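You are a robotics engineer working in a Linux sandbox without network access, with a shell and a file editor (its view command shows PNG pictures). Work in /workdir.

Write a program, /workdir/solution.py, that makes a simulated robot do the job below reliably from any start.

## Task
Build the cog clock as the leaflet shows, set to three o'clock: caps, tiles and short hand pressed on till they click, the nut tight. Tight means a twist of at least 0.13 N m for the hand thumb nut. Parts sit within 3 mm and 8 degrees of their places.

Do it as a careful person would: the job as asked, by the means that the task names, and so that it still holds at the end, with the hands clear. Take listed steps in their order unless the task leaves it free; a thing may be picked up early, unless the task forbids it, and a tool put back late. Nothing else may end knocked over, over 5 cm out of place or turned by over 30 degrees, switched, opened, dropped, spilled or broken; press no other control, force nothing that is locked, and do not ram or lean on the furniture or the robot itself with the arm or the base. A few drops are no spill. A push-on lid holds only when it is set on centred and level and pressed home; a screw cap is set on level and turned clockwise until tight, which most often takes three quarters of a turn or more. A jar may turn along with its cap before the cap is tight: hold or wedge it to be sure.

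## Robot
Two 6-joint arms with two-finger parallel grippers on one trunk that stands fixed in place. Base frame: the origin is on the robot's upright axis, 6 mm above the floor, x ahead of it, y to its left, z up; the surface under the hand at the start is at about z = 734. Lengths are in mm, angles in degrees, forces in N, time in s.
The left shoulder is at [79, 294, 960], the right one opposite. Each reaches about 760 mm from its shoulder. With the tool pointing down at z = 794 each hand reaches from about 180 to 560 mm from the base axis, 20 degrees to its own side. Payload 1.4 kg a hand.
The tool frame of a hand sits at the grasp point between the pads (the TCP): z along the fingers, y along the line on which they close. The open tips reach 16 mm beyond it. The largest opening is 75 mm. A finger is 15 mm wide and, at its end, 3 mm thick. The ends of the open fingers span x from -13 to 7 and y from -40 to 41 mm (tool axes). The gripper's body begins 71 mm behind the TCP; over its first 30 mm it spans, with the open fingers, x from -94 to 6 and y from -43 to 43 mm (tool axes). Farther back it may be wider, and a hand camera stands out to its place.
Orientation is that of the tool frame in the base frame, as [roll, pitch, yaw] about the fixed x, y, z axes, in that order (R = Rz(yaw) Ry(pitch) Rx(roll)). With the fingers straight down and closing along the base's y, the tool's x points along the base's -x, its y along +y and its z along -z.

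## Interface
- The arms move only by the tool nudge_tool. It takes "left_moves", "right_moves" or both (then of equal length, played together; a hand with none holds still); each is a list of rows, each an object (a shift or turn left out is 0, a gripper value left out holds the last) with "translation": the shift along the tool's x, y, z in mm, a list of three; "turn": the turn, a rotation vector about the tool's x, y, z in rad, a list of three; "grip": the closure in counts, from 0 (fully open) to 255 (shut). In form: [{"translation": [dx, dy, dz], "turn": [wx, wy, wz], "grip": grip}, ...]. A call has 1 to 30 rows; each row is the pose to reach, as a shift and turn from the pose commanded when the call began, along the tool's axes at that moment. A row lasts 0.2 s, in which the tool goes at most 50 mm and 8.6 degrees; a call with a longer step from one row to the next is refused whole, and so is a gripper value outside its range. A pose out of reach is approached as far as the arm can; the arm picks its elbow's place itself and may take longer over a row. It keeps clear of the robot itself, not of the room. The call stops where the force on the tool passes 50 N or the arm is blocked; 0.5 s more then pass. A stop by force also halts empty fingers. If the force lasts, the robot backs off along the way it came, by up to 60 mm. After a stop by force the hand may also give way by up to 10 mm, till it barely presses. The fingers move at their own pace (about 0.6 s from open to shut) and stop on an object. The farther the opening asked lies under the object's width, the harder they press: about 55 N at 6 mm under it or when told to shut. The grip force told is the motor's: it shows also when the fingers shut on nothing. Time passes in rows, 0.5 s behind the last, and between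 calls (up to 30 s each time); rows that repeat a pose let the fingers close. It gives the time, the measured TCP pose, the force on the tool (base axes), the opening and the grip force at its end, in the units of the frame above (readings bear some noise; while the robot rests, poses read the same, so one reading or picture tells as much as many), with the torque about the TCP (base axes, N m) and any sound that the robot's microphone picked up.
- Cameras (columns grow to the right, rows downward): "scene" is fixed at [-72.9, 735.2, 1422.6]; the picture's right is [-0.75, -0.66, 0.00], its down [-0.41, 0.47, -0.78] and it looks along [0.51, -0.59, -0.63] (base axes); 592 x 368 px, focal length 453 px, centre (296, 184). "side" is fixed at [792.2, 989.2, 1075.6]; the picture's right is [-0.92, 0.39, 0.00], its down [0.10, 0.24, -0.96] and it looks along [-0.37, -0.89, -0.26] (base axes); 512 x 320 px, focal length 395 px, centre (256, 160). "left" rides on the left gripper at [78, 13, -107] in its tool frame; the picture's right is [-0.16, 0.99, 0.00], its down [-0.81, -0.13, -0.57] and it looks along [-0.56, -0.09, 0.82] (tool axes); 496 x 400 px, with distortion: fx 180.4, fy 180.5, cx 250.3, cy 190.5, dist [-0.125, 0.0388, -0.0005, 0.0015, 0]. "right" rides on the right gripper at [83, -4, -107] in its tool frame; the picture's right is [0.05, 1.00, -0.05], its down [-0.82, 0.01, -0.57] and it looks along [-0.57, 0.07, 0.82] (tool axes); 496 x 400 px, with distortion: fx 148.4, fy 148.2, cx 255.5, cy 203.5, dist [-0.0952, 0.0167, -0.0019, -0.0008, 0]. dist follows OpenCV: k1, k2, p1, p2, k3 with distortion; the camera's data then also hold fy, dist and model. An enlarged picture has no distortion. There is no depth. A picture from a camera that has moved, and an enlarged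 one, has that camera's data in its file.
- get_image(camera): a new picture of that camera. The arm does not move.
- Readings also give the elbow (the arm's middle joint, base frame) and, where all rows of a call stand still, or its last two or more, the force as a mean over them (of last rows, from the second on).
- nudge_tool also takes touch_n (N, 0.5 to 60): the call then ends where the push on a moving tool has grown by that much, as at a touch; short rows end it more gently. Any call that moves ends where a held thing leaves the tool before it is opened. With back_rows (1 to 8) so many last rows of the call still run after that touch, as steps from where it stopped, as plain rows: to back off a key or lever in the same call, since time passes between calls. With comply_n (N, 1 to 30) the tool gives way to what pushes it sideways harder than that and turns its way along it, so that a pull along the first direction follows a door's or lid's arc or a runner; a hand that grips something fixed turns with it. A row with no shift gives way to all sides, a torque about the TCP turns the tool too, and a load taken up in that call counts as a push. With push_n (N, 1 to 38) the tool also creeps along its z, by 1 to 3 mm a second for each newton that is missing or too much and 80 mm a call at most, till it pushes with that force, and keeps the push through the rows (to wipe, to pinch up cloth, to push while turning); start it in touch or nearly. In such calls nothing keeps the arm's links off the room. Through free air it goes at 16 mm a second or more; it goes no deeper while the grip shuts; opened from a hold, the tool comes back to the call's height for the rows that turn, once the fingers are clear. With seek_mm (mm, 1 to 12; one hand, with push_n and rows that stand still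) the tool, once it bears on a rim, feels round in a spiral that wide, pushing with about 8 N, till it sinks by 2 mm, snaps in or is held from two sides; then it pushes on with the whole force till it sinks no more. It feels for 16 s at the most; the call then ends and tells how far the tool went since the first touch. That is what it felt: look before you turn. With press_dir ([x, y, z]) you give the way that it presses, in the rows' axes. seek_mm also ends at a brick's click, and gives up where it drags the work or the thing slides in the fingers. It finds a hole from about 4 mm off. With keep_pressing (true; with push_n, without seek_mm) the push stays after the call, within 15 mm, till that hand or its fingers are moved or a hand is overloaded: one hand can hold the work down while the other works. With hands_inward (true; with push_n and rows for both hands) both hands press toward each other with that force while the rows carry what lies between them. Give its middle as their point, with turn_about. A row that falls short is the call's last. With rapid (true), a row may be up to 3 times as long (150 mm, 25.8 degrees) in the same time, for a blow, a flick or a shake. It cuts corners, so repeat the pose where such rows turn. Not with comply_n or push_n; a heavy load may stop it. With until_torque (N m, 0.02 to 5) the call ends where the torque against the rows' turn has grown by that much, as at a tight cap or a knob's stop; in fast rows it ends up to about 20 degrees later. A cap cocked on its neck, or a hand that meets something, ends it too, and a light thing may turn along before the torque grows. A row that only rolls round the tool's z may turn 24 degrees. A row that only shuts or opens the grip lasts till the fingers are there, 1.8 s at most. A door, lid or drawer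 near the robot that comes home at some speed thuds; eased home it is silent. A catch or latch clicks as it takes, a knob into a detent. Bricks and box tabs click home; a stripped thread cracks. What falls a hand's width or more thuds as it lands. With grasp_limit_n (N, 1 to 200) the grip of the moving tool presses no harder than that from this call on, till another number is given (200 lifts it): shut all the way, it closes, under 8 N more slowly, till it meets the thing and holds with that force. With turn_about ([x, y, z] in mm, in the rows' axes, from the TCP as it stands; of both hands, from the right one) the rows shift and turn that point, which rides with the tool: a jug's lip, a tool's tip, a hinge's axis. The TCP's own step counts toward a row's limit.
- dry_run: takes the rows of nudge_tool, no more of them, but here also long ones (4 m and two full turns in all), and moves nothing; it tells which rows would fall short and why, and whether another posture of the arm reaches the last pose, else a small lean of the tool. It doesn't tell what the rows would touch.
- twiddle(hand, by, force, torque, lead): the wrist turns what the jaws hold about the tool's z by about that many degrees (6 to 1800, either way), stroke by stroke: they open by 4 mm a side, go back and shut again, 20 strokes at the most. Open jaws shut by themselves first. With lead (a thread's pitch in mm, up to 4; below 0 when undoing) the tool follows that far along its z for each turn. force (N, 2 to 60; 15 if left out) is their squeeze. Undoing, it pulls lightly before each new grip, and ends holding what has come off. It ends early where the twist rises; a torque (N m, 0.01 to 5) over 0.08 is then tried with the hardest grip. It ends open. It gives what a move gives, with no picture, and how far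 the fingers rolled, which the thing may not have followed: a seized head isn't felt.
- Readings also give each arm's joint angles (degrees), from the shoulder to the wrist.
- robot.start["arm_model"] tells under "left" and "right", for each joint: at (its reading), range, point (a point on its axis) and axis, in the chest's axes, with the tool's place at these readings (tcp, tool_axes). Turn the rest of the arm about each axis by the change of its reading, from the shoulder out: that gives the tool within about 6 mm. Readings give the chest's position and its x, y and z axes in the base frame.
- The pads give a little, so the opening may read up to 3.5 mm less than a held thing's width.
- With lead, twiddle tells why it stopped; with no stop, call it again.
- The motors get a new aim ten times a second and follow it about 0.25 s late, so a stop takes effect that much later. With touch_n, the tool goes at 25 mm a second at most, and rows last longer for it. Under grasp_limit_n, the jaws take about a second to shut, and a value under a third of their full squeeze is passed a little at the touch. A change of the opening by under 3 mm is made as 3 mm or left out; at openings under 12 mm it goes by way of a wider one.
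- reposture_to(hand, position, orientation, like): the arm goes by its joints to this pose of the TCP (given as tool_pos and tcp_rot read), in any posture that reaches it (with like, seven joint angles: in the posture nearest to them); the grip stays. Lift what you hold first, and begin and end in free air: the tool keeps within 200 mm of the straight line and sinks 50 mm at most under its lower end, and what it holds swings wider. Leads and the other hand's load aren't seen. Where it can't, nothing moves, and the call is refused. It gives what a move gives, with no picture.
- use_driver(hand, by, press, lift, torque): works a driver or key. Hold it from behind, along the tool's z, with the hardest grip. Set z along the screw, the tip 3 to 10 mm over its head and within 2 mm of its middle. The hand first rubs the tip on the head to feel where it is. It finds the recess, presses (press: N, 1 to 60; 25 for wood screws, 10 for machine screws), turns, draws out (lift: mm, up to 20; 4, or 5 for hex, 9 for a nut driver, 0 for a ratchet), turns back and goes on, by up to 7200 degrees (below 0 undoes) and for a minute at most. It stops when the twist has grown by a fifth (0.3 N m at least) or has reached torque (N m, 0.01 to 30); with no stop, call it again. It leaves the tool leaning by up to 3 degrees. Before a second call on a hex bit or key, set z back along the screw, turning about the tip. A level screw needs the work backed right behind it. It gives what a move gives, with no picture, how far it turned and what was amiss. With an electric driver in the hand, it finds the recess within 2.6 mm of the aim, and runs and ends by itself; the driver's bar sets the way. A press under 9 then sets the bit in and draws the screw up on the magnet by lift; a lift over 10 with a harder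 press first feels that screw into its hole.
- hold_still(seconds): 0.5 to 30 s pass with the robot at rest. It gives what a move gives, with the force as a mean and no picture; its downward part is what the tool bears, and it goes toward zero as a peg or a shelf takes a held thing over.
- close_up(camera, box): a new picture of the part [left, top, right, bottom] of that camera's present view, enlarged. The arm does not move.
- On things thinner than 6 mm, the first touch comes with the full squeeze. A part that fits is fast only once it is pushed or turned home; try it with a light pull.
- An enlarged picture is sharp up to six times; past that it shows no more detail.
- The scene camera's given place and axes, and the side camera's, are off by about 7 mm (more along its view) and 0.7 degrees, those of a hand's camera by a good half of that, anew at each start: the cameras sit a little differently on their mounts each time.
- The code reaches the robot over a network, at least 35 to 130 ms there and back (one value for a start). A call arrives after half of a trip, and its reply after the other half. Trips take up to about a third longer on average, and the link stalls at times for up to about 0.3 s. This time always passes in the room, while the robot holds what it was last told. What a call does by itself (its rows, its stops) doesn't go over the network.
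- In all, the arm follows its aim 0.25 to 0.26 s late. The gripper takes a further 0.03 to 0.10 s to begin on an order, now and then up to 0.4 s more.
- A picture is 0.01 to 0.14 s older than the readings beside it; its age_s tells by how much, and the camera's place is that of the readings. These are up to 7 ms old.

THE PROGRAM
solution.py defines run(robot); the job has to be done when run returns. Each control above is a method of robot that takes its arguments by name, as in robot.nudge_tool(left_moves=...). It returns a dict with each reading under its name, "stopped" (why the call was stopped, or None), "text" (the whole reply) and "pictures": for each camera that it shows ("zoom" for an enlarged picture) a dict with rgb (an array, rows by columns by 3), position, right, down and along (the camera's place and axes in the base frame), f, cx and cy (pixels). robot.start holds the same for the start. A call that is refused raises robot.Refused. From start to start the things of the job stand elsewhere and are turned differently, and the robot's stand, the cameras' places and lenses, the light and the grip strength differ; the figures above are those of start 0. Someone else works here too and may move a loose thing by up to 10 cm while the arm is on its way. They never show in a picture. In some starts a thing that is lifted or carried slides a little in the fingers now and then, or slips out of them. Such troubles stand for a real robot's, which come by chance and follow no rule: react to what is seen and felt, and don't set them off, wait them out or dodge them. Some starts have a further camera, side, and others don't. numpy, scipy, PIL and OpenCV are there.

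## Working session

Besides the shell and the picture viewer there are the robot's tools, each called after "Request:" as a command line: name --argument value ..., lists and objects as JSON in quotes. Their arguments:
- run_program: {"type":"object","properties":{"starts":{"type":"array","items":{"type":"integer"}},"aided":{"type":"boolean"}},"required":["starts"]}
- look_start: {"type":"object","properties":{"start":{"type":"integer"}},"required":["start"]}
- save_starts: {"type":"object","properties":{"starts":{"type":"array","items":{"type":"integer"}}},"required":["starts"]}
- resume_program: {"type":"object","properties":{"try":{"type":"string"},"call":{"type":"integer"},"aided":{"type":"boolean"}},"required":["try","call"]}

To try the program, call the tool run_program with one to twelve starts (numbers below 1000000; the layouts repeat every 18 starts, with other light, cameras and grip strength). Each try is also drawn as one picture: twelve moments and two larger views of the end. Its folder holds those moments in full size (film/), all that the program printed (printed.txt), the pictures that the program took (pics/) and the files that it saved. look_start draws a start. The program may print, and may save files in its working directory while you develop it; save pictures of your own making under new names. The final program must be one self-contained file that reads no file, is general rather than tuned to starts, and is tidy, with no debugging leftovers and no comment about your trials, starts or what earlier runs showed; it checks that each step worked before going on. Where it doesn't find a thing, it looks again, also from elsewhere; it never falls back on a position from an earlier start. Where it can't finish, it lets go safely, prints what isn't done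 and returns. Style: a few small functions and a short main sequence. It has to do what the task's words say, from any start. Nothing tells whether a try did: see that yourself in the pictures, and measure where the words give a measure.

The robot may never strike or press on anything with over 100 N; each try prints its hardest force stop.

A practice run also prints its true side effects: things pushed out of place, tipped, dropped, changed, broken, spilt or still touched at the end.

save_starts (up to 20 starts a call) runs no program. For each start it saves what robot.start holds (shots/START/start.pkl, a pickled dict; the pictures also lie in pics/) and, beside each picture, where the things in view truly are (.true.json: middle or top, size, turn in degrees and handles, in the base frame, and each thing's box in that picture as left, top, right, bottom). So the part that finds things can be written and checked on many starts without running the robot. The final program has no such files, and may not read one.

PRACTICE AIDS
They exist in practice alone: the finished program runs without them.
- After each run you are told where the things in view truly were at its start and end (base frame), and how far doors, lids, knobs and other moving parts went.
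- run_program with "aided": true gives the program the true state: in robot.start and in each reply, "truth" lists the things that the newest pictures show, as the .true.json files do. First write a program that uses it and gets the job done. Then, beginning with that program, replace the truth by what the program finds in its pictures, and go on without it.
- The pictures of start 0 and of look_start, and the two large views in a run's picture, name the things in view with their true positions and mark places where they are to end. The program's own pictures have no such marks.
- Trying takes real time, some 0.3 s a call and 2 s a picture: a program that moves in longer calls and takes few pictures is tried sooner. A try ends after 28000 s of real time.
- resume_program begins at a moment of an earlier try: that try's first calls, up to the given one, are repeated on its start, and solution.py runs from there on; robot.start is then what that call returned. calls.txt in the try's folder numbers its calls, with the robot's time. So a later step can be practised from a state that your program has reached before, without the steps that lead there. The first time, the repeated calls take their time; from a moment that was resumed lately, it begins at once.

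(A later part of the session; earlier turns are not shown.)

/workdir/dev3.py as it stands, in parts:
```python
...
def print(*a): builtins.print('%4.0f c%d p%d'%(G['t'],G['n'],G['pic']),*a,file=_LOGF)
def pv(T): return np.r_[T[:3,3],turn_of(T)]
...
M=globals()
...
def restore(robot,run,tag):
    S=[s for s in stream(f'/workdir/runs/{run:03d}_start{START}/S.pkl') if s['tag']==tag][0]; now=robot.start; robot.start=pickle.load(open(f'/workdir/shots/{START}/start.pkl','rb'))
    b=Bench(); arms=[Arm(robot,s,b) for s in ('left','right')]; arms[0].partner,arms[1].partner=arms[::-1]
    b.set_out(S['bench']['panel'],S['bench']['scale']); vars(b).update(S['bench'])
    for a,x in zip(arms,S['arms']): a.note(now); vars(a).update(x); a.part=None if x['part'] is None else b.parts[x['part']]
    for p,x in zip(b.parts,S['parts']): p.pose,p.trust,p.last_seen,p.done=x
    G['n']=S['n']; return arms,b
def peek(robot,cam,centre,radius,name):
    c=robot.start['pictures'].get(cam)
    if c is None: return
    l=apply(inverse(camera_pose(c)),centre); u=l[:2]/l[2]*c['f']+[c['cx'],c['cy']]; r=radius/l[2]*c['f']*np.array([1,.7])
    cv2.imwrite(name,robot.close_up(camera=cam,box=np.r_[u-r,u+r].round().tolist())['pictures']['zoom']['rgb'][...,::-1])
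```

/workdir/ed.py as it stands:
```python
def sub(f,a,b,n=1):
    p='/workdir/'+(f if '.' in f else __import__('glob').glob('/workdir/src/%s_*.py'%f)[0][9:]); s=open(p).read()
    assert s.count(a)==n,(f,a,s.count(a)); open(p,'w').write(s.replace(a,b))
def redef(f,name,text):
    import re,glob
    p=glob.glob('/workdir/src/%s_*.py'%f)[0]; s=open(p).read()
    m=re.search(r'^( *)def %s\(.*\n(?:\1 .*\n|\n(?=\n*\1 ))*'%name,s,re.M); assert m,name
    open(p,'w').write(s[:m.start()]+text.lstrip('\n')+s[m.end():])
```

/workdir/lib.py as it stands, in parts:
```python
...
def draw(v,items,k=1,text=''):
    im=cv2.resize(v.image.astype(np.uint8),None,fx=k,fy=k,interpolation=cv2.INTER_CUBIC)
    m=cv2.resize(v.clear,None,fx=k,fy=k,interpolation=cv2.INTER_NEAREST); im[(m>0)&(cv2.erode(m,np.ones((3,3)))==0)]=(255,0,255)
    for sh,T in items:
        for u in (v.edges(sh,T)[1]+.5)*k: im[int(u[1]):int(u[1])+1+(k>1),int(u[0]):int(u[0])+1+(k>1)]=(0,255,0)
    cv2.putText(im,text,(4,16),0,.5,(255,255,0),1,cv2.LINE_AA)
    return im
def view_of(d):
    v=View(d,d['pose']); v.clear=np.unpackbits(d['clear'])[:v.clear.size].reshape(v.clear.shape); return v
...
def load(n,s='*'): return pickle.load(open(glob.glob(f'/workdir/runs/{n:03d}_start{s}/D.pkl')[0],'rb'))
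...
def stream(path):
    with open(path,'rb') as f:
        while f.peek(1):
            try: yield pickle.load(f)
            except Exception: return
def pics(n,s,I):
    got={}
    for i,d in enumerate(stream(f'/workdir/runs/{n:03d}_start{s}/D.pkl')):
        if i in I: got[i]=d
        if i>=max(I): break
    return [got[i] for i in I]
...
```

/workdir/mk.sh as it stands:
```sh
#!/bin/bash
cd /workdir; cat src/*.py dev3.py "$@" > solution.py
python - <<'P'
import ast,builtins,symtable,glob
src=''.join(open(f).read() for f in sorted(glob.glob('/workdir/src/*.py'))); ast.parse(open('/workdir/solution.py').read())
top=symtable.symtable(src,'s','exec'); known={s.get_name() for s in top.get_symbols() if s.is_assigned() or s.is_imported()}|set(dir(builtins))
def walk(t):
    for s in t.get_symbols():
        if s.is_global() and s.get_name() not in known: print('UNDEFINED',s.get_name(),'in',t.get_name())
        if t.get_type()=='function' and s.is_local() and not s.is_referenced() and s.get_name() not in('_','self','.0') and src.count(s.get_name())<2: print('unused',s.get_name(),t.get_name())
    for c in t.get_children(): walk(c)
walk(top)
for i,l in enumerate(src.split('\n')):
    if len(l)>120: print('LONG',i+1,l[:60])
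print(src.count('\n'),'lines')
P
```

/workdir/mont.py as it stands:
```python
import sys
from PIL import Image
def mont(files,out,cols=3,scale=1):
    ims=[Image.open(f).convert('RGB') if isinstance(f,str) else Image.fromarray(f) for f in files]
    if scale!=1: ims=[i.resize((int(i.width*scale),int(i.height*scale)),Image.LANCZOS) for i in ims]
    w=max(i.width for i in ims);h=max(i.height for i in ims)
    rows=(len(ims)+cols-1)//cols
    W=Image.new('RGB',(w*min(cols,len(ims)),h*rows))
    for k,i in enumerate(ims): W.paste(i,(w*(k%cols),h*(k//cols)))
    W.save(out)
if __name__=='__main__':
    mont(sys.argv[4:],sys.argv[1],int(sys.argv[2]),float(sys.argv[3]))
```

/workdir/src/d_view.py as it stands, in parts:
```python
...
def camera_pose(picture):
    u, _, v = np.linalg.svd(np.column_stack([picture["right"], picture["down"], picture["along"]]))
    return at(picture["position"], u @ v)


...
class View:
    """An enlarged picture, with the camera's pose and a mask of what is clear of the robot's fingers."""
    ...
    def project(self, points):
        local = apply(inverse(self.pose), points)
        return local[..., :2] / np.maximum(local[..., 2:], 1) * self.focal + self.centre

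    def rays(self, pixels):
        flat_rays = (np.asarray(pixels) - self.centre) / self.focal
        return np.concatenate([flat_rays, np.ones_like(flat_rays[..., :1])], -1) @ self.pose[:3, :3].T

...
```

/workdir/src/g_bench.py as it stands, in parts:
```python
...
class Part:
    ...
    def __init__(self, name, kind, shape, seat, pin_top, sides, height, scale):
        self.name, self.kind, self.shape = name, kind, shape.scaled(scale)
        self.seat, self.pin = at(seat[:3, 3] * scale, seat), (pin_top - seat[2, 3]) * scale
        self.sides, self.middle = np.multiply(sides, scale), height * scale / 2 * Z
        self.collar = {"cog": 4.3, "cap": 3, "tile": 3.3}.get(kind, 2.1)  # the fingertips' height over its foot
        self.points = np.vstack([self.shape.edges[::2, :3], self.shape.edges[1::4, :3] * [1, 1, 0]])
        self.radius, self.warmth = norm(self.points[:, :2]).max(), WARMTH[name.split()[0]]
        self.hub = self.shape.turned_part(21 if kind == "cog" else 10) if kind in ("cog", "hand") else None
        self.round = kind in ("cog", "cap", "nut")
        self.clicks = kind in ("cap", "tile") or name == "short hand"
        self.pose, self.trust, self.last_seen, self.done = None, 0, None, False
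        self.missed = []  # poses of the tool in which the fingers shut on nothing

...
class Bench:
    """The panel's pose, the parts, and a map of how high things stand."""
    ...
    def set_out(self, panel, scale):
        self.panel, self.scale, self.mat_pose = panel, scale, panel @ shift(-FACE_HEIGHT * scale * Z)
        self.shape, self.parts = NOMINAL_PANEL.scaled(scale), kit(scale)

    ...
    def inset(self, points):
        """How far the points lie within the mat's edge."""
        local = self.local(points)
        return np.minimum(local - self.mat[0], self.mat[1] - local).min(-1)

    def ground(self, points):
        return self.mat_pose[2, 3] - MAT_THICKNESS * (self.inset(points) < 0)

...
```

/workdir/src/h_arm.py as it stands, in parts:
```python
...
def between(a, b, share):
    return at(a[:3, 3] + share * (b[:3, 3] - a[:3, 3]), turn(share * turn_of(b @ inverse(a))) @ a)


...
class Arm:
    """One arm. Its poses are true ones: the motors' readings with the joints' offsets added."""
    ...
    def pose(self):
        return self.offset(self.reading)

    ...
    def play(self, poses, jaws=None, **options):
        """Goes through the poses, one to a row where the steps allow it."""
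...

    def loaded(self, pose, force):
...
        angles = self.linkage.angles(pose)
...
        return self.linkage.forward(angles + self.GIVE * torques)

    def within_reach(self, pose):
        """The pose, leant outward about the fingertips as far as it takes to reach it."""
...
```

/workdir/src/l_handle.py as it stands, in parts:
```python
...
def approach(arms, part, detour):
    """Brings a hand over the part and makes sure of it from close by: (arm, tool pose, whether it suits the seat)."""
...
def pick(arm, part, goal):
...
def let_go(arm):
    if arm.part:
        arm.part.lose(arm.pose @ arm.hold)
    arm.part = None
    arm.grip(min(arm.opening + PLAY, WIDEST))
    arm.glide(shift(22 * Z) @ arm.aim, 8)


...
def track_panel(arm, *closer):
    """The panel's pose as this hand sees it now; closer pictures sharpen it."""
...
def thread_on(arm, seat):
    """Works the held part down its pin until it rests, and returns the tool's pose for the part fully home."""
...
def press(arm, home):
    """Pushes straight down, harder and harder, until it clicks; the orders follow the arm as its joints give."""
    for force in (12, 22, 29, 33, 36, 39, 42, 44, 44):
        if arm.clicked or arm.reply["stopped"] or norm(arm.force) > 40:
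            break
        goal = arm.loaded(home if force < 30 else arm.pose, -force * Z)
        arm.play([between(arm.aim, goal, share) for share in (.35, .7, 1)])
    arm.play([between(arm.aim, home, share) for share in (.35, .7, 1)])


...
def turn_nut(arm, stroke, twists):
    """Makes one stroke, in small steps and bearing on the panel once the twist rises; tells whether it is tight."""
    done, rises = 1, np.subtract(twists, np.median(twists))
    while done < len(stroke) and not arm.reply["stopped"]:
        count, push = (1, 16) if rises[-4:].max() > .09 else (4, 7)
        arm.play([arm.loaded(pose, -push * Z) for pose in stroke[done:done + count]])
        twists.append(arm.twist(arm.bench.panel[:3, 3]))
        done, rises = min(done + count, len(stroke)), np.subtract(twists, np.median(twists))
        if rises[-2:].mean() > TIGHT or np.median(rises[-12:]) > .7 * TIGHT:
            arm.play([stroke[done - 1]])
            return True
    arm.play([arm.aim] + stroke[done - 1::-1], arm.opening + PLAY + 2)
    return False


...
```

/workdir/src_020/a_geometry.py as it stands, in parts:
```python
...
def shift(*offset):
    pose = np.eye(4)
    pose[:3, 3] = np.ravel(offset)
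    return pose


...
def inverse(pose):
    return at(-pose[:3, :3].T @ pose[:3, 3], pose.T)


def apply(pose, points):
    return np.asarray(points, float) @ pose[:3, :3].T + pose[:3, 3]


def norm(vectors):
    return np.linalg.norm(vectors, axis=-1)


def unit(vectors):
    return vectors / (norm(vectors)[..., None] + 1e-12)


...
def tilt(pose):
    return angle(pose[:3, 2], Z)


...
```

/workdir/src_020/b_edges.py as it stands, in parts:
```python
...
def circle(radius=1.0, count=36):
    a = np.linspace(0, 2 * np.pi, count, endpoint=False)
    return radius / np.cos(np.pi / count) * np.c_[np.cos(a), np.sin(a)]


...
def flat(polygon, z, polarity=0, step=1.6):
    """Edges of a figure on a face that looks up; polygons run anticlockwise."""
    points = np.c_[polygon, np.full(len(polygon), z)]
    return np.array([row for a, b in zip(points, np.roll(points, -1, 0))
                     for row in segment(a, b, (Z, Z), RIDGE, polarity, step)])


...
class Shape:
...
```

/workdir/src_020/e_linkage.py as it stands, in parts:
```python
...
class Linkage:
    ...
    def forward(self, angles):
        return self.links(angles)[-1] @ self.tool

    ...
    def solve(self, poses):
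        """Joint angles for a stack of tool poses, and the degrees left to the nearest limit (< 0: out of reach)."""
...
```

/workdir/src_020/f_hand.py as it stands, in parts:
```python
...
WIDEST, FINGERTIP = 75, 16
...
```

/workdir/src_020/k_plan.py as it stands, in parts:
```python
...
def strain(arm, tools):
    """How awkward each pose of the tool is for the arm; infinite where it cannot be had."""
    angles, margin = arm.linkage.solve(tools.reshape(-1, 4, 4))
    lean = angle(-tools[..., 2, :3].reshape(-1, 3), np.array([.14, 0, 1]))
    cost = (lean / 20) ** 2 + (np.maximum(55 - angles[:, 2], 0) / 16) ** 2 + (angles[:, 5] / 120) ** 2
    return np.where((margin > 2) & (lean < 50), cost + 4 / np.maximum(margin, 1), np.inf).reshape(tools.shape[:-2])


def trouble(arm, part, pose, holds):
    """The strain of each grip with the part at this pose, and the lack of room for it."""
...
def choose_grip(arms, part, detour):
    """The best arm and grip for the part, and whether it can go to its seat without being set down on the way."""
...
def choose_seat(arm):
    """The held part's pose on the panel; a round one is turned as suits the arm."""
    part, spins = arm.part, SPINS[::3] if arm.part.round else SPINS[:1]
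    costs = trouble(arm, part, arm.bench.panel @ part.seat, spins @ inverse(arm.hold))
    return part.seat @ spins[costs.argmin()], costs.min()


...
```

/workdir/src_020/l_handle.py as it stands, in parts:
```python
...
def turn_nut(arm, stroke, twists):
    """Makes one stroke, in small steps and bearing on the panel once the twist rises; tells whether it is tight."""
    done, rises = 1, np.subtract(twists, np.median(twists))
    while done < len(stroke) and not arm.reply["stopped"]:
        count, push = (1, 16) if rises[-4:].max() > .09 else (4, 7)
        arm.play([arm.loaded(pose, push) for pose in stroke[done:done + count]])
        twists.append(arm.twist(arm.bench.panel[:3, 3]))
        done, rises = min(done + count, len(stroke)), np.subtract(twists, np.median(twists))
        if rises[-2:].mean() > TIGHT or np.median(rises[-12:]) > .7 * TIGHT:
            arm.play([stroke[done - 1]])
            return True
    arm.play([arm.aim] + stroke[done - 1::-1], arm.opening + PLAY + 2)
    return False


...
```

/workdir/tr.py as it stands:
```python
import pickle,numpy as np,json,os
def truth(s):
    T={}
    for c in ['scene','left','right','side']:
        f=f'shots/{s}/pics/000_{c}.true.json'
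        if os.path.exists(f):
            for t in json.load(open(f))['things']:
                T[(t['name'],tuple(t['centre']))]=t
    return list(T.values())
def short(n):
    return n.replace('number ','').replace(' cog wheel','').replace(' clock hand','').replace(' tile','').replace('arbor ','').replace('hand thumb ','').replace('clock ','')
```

View /workdir/v/a.png

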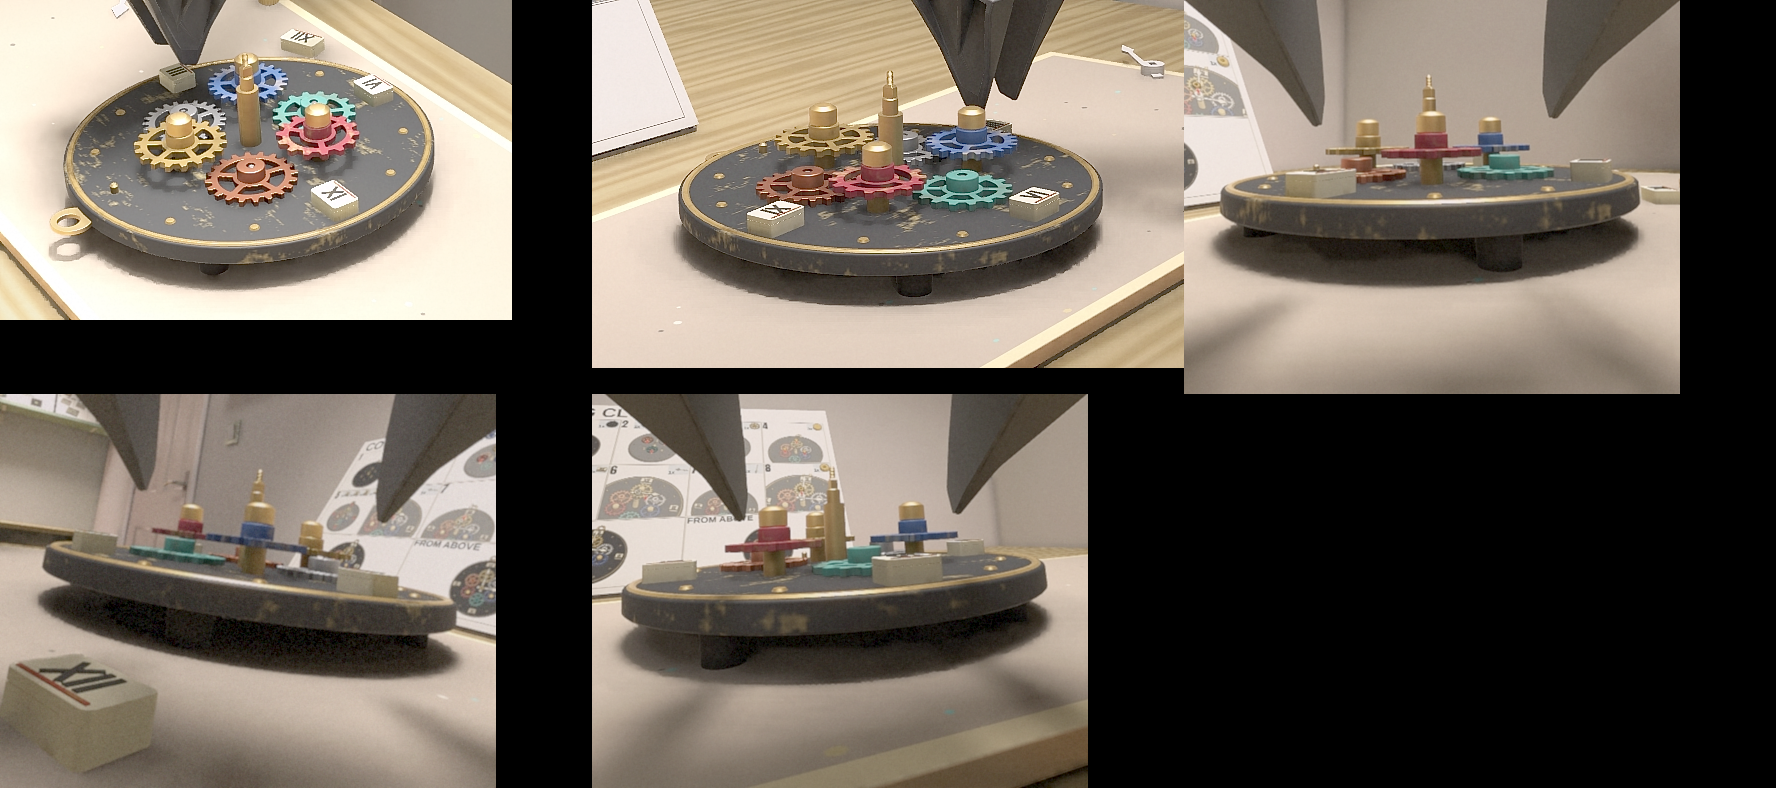

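```bash
cd /workdir && python - <<'E'
from ed import *
redef('h','loaded','''
    def loaded(self, pose, force):
        """The pose to order so that the fingertips, held back at this pose, push with the force (a vector)."""
        angles = self.linkage.angles(pose)
        torques = self.linkage.torques(angles, apply(pose, FINGERTIP * Z), force)
        return self.linkage.forward(angles + self.GIVE * torques)
''')
sub('l','arm.loaded(pose, push)','arm.loaded(pose, -push * Z)')
sub('l','else arm.pose, force)','else arm.pose, -force * Z)')
E
cat > t21.py <<'E'
def main(robot):
    arms,b=restore(robot,23,'tile XII'); part=b.parts[12]
    arm,goal,direct=approach(arms,part,4); pick(arm,part,goal); seat,_=choose_seat(arm)
    home=thread_on(arm,seat); p0=b.panel; d=-Z-.45*unit(b.panel[:3,:3]@seat[:3,3])
    for force in (10,16,22,28,33,37):
        if arm.reply['stopped'] or norm(arm.force)>40: break
        g=arm.loaded(home if force<25 else arm.pose,force*d); arm.play([between(arm.aim,g,s) for s in(.35,.7,1)])
        try: pan=track_panel(arm); e=pv(inverse(pan@seat)@arm.pose@arm.hold)
        except Setback: e=None
        peek(robot,'side',b.panel[:3,3],140,f'f{force}.png')
        print(force,'F',arm.force,'err',e,'q',arm.linkage.angles(arm.pose)-arm.linkage.angles(home))
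    arm.play([between(arm.aim,home,s) for s in(.35,.7,1)]); pan=track_panel(arm)
    print('after',pv(inverse(pan@seat)@arm.pose@arm.hold),'panel',pv(inverse(p0)@b.panel)); let_go(arm)
E
./mk.sh t21.py; for d in runs/023_start*; do echo -n "${d##*t}: "; awk '/PART/{p=$5" "$6" "$7} / press /{ $1=$2=$3=$4=""; printf "%s:%s;", p, $0} END{print ""}' $d/log.txt | sed 's/  */ /g; s/, /,/g; s/ clicked//g; s/cap at /c/g; s/tile //g; s/short hand/h/; s/ *: /:/g' | cut -c1-200; done
```

```text
1567 lines
10: c4:[11,19,25];c8:[12,16,23];c12:[13,20];IX:[13,20,25,30,35,38,48] NO CLICK;IX:[13,15,18,28];VI:[12,19];III:[13];XII:[14,18,23,28,39,43] NO CLICK;XII:[12,17,20,28];h:[14,20,24];
11: c4:[15];c8:[15];c12:[14];IX:[14,20];VI:[13,22,25];III:[13,21,27];XII:[14,22];h:[12];
12: c4:[12,20];c8:[13,21];c12:[15,23];IX:[14,20];VI:[11];III:[12];XII:[13,21];h:[12,20,24];
13: c4:[12,22,25];c8:[12,19,24];c12:[13,21,24];IX:[13,21];VI:[10];III:[13];XII:[15,23,27];h:[12,19];
14: c4:[12,19,25];c8:[15,23,27];c12:[13,20,25];IX:[9];VI:[12];III:[];XII:[];h:[10,20,25];
15: c4:[13,21];c8:[17,26];c12:[15,24];IX:[14,22];VI:[14,23];III:[13,23];XII:[14,20,23,35,45] NO CLICK;XII:[14,14,14,24,34,46] NO CLICK;XII:[14,19,24,35,47] NO CLICK;XII:[13,14,14,27,38,42] NO CLICK;XII:[1
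16: c4:[15,19,25];c8:[14,22,26];c12:[14,20,24];IX:[10,19];VI:[10,18];III:[11];XII:[13,19];h:[13,20];
17: c4:[10,19,23];c8:[11,19];c12:[12,22,24];IX:[12];VI:[];III:[13];XII:[13,22];h:[13,19];
2: c4:[13,21];c8:[14,23];c12:[15,23];IX:[8];VI:[];III:[13];XII:[16,26];h:[12];
4: c4:[10];c8:[11];c12:[15];IX:[10,21,23];VI:[13,21,25];III:[11,19];XII:[14,22,25];h:[13,20];
5: c4:[9];c8:[10];c12:[10];IX:[14,20,20,26];VI:[10,19];III:[11,19];XII:[13,21];h:[10];
8: c4:[14,21,24];c8:[11,22,25];c12:[14,22];IX:[];VI:[13];III:[];XII:[14];h:[11];
```

Request:
resume_program --try "023_start15" --call 382

```text
start 15: the program ran to its end; ended at 567 s after 33 calls; force stops 0; side effects: cogs panel is still touched; cogs twelve is still touched; picture: runs/027_start15/film.png
truly, at the start (base frame, mm): copper cog wheel middle [355.0, 182.0, 754.0], turned 15.0 degrees; silver cog wheel middle [595.0, 427.0, 756.0], turned -59.0 degrees; teal cog wheel middle [530.0, 249.0, 756.0], turned -71.0 degrees; gold cog wheel middle [628.0, 326.0, 756.0], turned -127.0 degrees; red cog wheel middle [391.0, 403.0, 756.0], turned 114.0 degrees; blue cog wheel middle [474.0, 388.0, 756.0], turned 14.0 degrees; long clock hand middle [586.0, -322.0, 754.0], turned -44.0 degrees; arbor cap middle [345.0, 62.0, 745.0], turned 84.0 degrees; number twelve tile middle [396.0, -58.0, 755.0], turned -69.0 degrees; number three tile middle [374.0, -286.0, 755.0], turned -3.0 degrees; number six tile middle [373.0, -197.0, 755.0], turned -135.0 degrees; number nine tile middle [414.0, -277.0, 755.0], turned -96.0 degrees; short clock hand middle [455.0, -214.0, 755.0], turned 52.0 degrees; hand thumb nut middle [371.0, -140.0, 755.0], turned -10.0 degrees; clock panel middle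 [529.0, 66.0, 795.0], turned -91.0 degrees; clock board middle [514.0, 66.0, 745.0], turned -91.0 degrees
truly, at the end (base frame, mm): copper cog wheel middle [543.0, 107.0, 786.0], turned 99.0 degrees; silver cog wheel middle [541.0, 26.0, 786.0], turned -92.0 degrees; teal cog wheel middle [472.0, 68.0, 789.0], turned -89.0 degrees; gold cog wheel middle [566.0, 65.0, 797.0], turned -157.0 degrees; red cog wheel middle [497.0, 108.0, 800.0], turned 65.0 degrees; blue cog wheel middle [494.0, 27.0, 800.0], turned -31.0 degrees; long clock hand middle [586.0, -322.0, 754.0], turned -44.0 degrees; arbor cap middle [497.0, 108.0, 811.0], turned -75.0 degrees; arbor cap middle [566.0, 66.0, 808.0], turned 59.0 degrees; arbor cap middle [495.0, 27.0, 811.0], turned 164.0 degrees; number twelve tile middle [611.0, 65.0, 781.0], turned -91.0 degrees; number three tile middle [516.0, -25.0, 785.0], turned -91.0 degrees; number six tile middle [426.0, 69.0, 789.0], turned -91.0 degrees; number nine tile middle [521.0, 159.0, 785.0], turned -91.0 degrees; short clock hand middle [455.0, -214.0, 755.0], turned 52.0 degrees; hand thumb nut middle [371.0, -140.0, 755.0], turned -10.0 degrees
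```

```bash
cd /workdir && cut -c6- runs/027_start15/log.txt | sed 's/  */ /g' | cut -c1-150 | grep -v '^ *[~e]' | tail -14; python mont.py v/a.png 3 .6 runs/027_start15/f??.png
```

```text
c408 p8 ! nudge_tool heard: snap
c409 p9 panel 0.35 [-0.9 -4.5 -0.3]
c410 p9 28 F [ 1.8 1.6 33. ] err [ 0.3 1.2 -0.2 2.2 0.4 0.7] q [0.5 1.5 0.5 0.2 0.7 0.3]
c412 p10 panel 0.07 [0. 0. 0.]
c413 p10 33 F [-7. 9.3 42.2] err None q [ 0.6 2.2 -0.2 0.6 0.7 0.3]
c415 p11 panel 0.11 [0. 0. 0.]
c415 p11 Traceback (most recent call last):
ry: (M.get('main') or _run)(Counting(robot))
rm.play([between(arm.aim,home,s) for s in(.35,.7,1)]); pan=track_panel(arm)
ry: G['pan']=f(a,*v); return G['pan']
aise Setback("the panel is not to be made out")
path>.Setback: the panel is not to be made out

c415 p11 END real 92 s, in calls 85, cpu 8 rss 146 panel moved [ -2.2 -10.8 -0.7]
```

View /workdir/v/a.png

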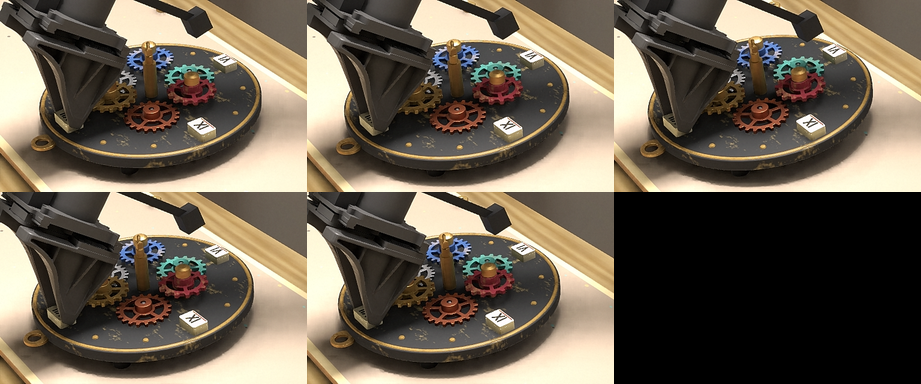

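```bash
cd /workdir && cut -c6- runs/027_start15/log.txt | sed 's/  */ /g' | cut -c1-150 | grep -E " F \[.*err|panel|seat" | head -12; sed -n '/PART tile IX/,/PART tile VI/p;/PART tile XII/,/PART short/p' runs/023_start10/log.txt | grep -E "plan|seat|press|confirm|panel" | cut -c15-120 | sed 's/  */ /g'
```

```text
c392 p1 seatcost 1.9 j4 53
c395 p3 seat 0.41 0.41 [-0.9 -2.2 13.4 -0. -0.1 0.6] F [ 0. -0.3 2.1]
c398 p5 seat 0.00 0.38 [ 0.1 1.5 0.4 0.2 -0.2 0.5] F [ 5.7 -2.8 5.1]
c401 p6 10 F [-5.5 1.8 11.5] err [ 0.2 1.5 0.9 0.6 -0.1 0.4] q [ 0.1 0.4 -0.4 0.2 -0. 0.3]
c404 p7 16 F [-2.7 1.7 17.5] err [0.3 1.2 0.9 2.3 0.3 0.5] q [ 0.3 0.8 -0.7 0.7 0.4 0.2]
c406 p8 panel 0.24 [-1.2 -1.6 0.1]
c407 p8 22 F [ 3.1 -0.9 20.6] err [0.5 1.9 0.4 4.7 0.4 0.3] q [ 0.3 0.7 0.5 -0.4 0.5 0.2]
c409 p9 panel 0.35 [-0.9 -4.5 -0.3]
c410 p9 28 F [ 1.8 1.6 33. ] err [ 0.3 1.2 -0.2 2.2 0.4 0.7] q [0.5 1.5 0.5 0.2 0.7 0.3]
c412 p10 panel 0.07 [0. 0. 0.]
c413 p10 33 F [-7. 9.3 42.2] err None q [ 0.6 2.2 -0.2 0.6 0.7 0.3]
c415 p11 panel 0.11 [0. 0. 0.]
 plan right lean 15/15 j4 148 direct cost 1.9
 seatcost 1.3 j4 40
 seat 0.61 0.45 [ 3.7 -6.6 11.5 -0.4 -0.4 0.8] F [5. 4.6 0. ]
 seat 0.62 0.47 [-2.2 2.5 5.8 0.4 0.6 0.2] F [5.5 4.6 6.8]
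 seat 0.58 0.47 [0.5 0.2 1.9 0.2 0.3 0. ] F [-7.3 -7.8 0.3]
 press [13, 20, 25, 30, 35, 38, 48] NO CLICK
 confirm 0.64 [-0.1 0.4 1.3] tilt 0 yaw -0.6
 press [13, 15, 18, 28] clicked
 confirm 0.62 [-0.2 0.6 0.1] tilt 0 yaw 0.5
 plan right lean 20/20 j4 149 direct cost 1.4
 seatcost 0.6 j4 53
 seat 0.59 0.46 [ 2.7 -2.7 16.7 -0.3 0.3 0.5] F [-1. -0.8 1.8]
 seat 0.00 0.43 [ 0. -0.5 1.3 0.1 -0.1 0.5] F [6.8 4.2 5.4]
 press [14, 18, 23, 28, 39, 43] NO CLICK
 confirm 0.56 [-0. -0.2 1.2] tilt 0 yaw 0.8
 press [12, 17, 20, 28] clicked
 confirm 0.64 [-0.3 1. 0.2] tilt 0 yaw 0.9
```

```bash
cd /workdir && cat > an20.py <<'E'
from lib import *
ims=[]
S=[s for s in stream('runs/023_start10/S.pkl')][3]; b=Bench(); vars(b).update(S['bench'])
(x0,y0),(x1,y1)=b.mat; sh=Shape([flat(np.array([(x0,y0),(x1,y0),(x1,y1),(x0,y1)]),0,step=5)])
for d in pics(23,10,[154,155,156,157]): ims.append(draw(view_of(d),[(sh,b.mat_pose)],2))
mont(ims,'v/a.png',4,.45)
for s in range(18):
    T=[t for st in (s,s+18) for t in truth(st) if 'board' in t['name']]
    if T: print(s,T[0])
print(pv(b.mat_pose),b.scale)
E
python an20.py | cut -c1-200;  grep -h "surveyed\|calibrated" runs/023_start{15,17}/log.txt | cut -c1-90
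```

```text
8 {'name': 'clock board', 'centre': [515.0, 80.0, 737.0], 'size': [752.0, 299.0, 11.0], 'yaw': -84.0, 'tilt': 0, 'foot_top_z': [732.0, 742.0], 'box': [152, 150, 308, 247]}
15 {'name': 'clock board', 'centre': [514.0, 66.0, 745.0], 'size': [757.0, 304.0, 11.0], 'yaw': -91.0, 'tilt': 0, 'foot_top_z': [740.0, 751.0], 'box': [97, 126, 370, 320]}
17 {'name': 'clock board', 'centre': [489.0, 162.0, 744.0], 'size': [746.0, 301.0, 11.0], 'yaw': -83.0, 'tilt': 0, 'foot_top_z': [738.0, 749.0], 'box': [147, 160, 337, 267]}
[424.16 -12.43 762.84  -0.     0.   -96.26] 0.9353001447139537
  75 c47 p23 calibrated [525.5  70.5 777.4   0.   -0.  -90.7] 0.939 [-0.3 -0.2  0.6 -1.5  
 147 c106 p71 surveyed [-379. -158.  380.  146.] missing []
  74 c47 p23 calibrated [487.3 155.  782.3   0.    0.  -84.7] 0.922 [ 1.3 -0.4 -0.5  1.6  
 155 c111 p76 surveyed [-374. -156.  387.  145.] missing []
```

View /workdir/v/a.png

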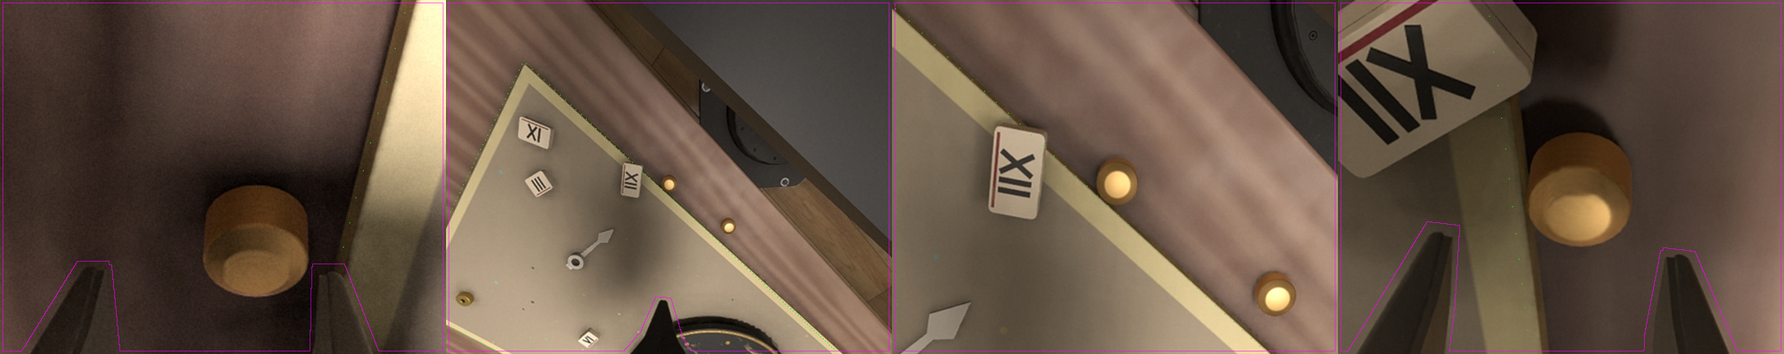

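```bash
cd /workdir && python - <<'E'
from lib import *
S=pickle.load(open('shots/0/start.pkl','rb')); ims=[]
for cam in ('side','scene'):
    c=S['pictures'][cam]; v=View(c,camera_pose(c)); k=2
    im=cv2.resize((255*(c['rgb']/255)**.7).astype(np.uint8),None,fx=k,fy=k,interpolation=cv2.INTER_CUBIC)
    for x,col in ((170,(0,255,0)),(120,(255,0,0))):
        for y in range(-400,401,25): cv2.circle(im,tuple(map(int,(v.project(np.array([x,y,893.]))+.5)*k)),1,col,-1)
    ims.append(im)
mont(ims,'v/a.png',2,.85)
E
```

```text
(no output)
```

View /workdir/v/a.png

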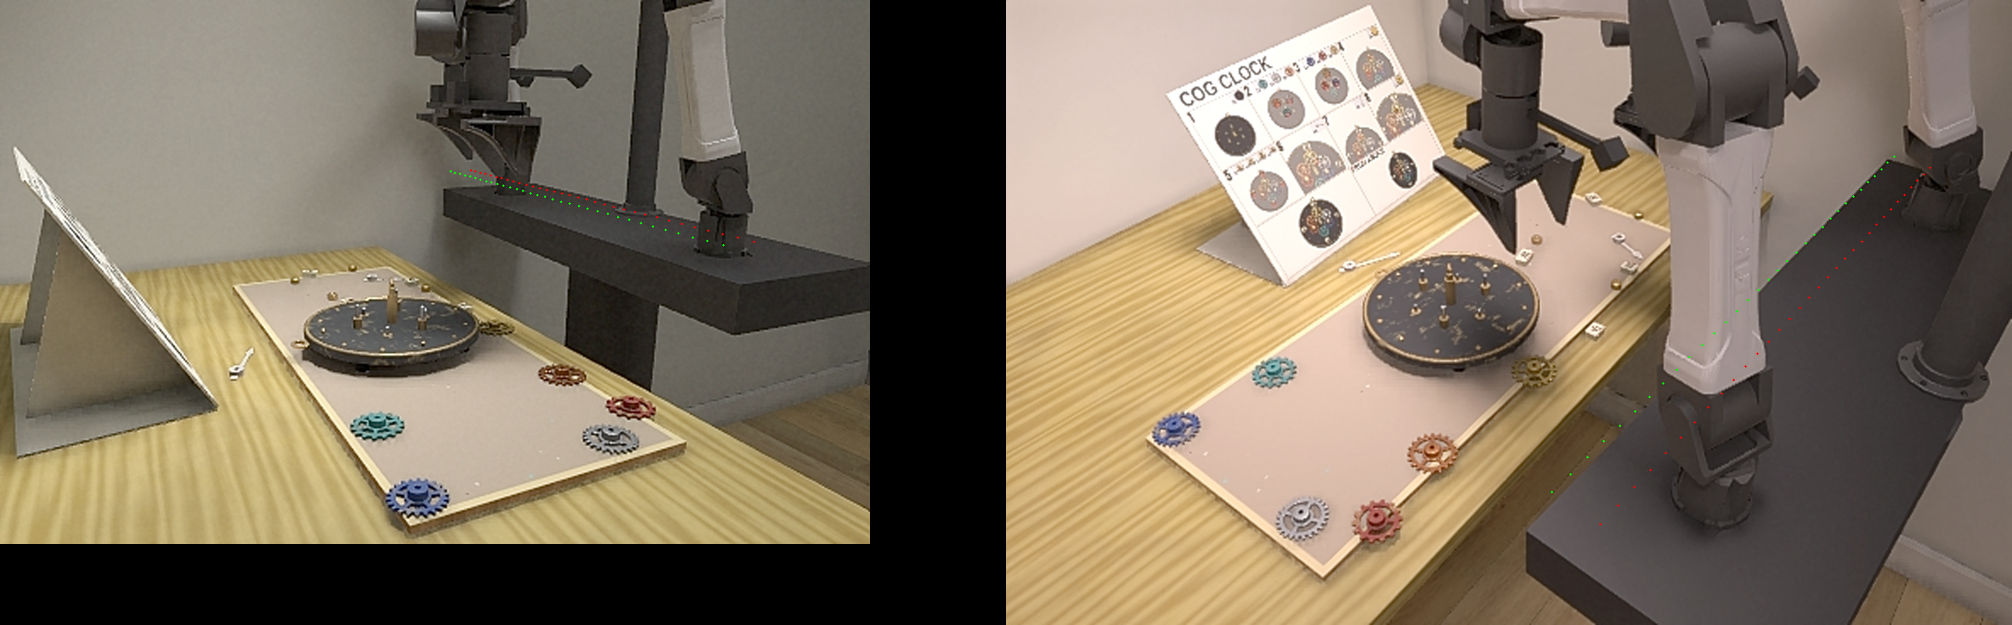

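```bash
cd /workdir && cat > an21.py <<'E'
from lib import *
import sys,types
def scene_of(s):
    S=pickle.load(open(f'shots/{s}/start.pkl','rb')); T=truth(s)
    f=sorted(glob.glob(f'runs/019_start{s}/S.pkl')+glob.glob(f'runs/020_start{s}/S.pkl')+glob.glob(f'runs/023_start{s}/S.pkl'))[-1]
    st=[x for x in stream(f)][1]; b=Bench(); b.set_out(st['bench']['panel'],st['bench']['scale']); vars(b).update(st['bench'])
    arms=[Arm(types.SimpleNamespace(start=S),side,b) for side in('left','right')]; arms[0].partner,arms[1].partner=arms[::-1]
    for p,x in zip(b.parts,st['parts']): p.pose=x[0]
    return arms,b
if __name__=='__main__':
  for s in map(int,sys.argv[1:]):
    arms,b=scene_of(s); out=[]
    for p in b.parts:
        if p.pose is not None:
            pts=apply(p.pose,p.points); rest=shift(np.clip((b.ground(pts)-pts[:,2]).max(),0,6)*Z)@p.pose
            a,g,direct=choose_grip(arms,p,4); c=trouble(a,p,rest,g[None])[0]; st=strain(a,(rest@g)[None])[0]
            if c-st>1.3 or c>5: out.append(f'{p.name} {p.pose[:2,3].round()} in{b.inset(p.pose[:3,3]):.0f} {a.side[0]} lean{180-tilt(g):.0f} {st:.1f}+{c-st:.1f}')
        p.pose,p.done=b.panel@p.seat,True
    print(s,'; '.join(out),flush=True)
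E
python - <<'E'
from lib import *
S=pickle.load(open('shots/0/start.pkl','rb')); A=np.zeros((3,3)); B=np.zeros(3)
for cam,px in (('side',(741,283)),('scene',(1528-1006,531))):
    c=S['pictures'][cam]; v=View(c,camera_pose(c)); d=unit(v.rays(np.array(px)/1.7-.5)); M=np.eye(3)-np.outer(d,d); A+=M; B+=M@v.pose[:3,3]
print(np.linalg.solve(A,B))
E
(python an21.py 0 1 2 3 4 5 6 7 8 & python an21.py 9 10 11 12 13 14 15 16 17; wait) | sort -n
```

```text
[172.84 429.15 858.22]
0 long hand [719. 171.] in-63 l lean50 5.5+29.8
1 
2 
3 cap at 12 [283.  79.] in-9 l lean5 0.6+2.6
4 
5 
6 
7 
8 
9 
10 cap at 8 [ 224. -206.] in-18 l lean15 0.5+3.9
11 
12 
13 
14 
15 
16 
17 
```

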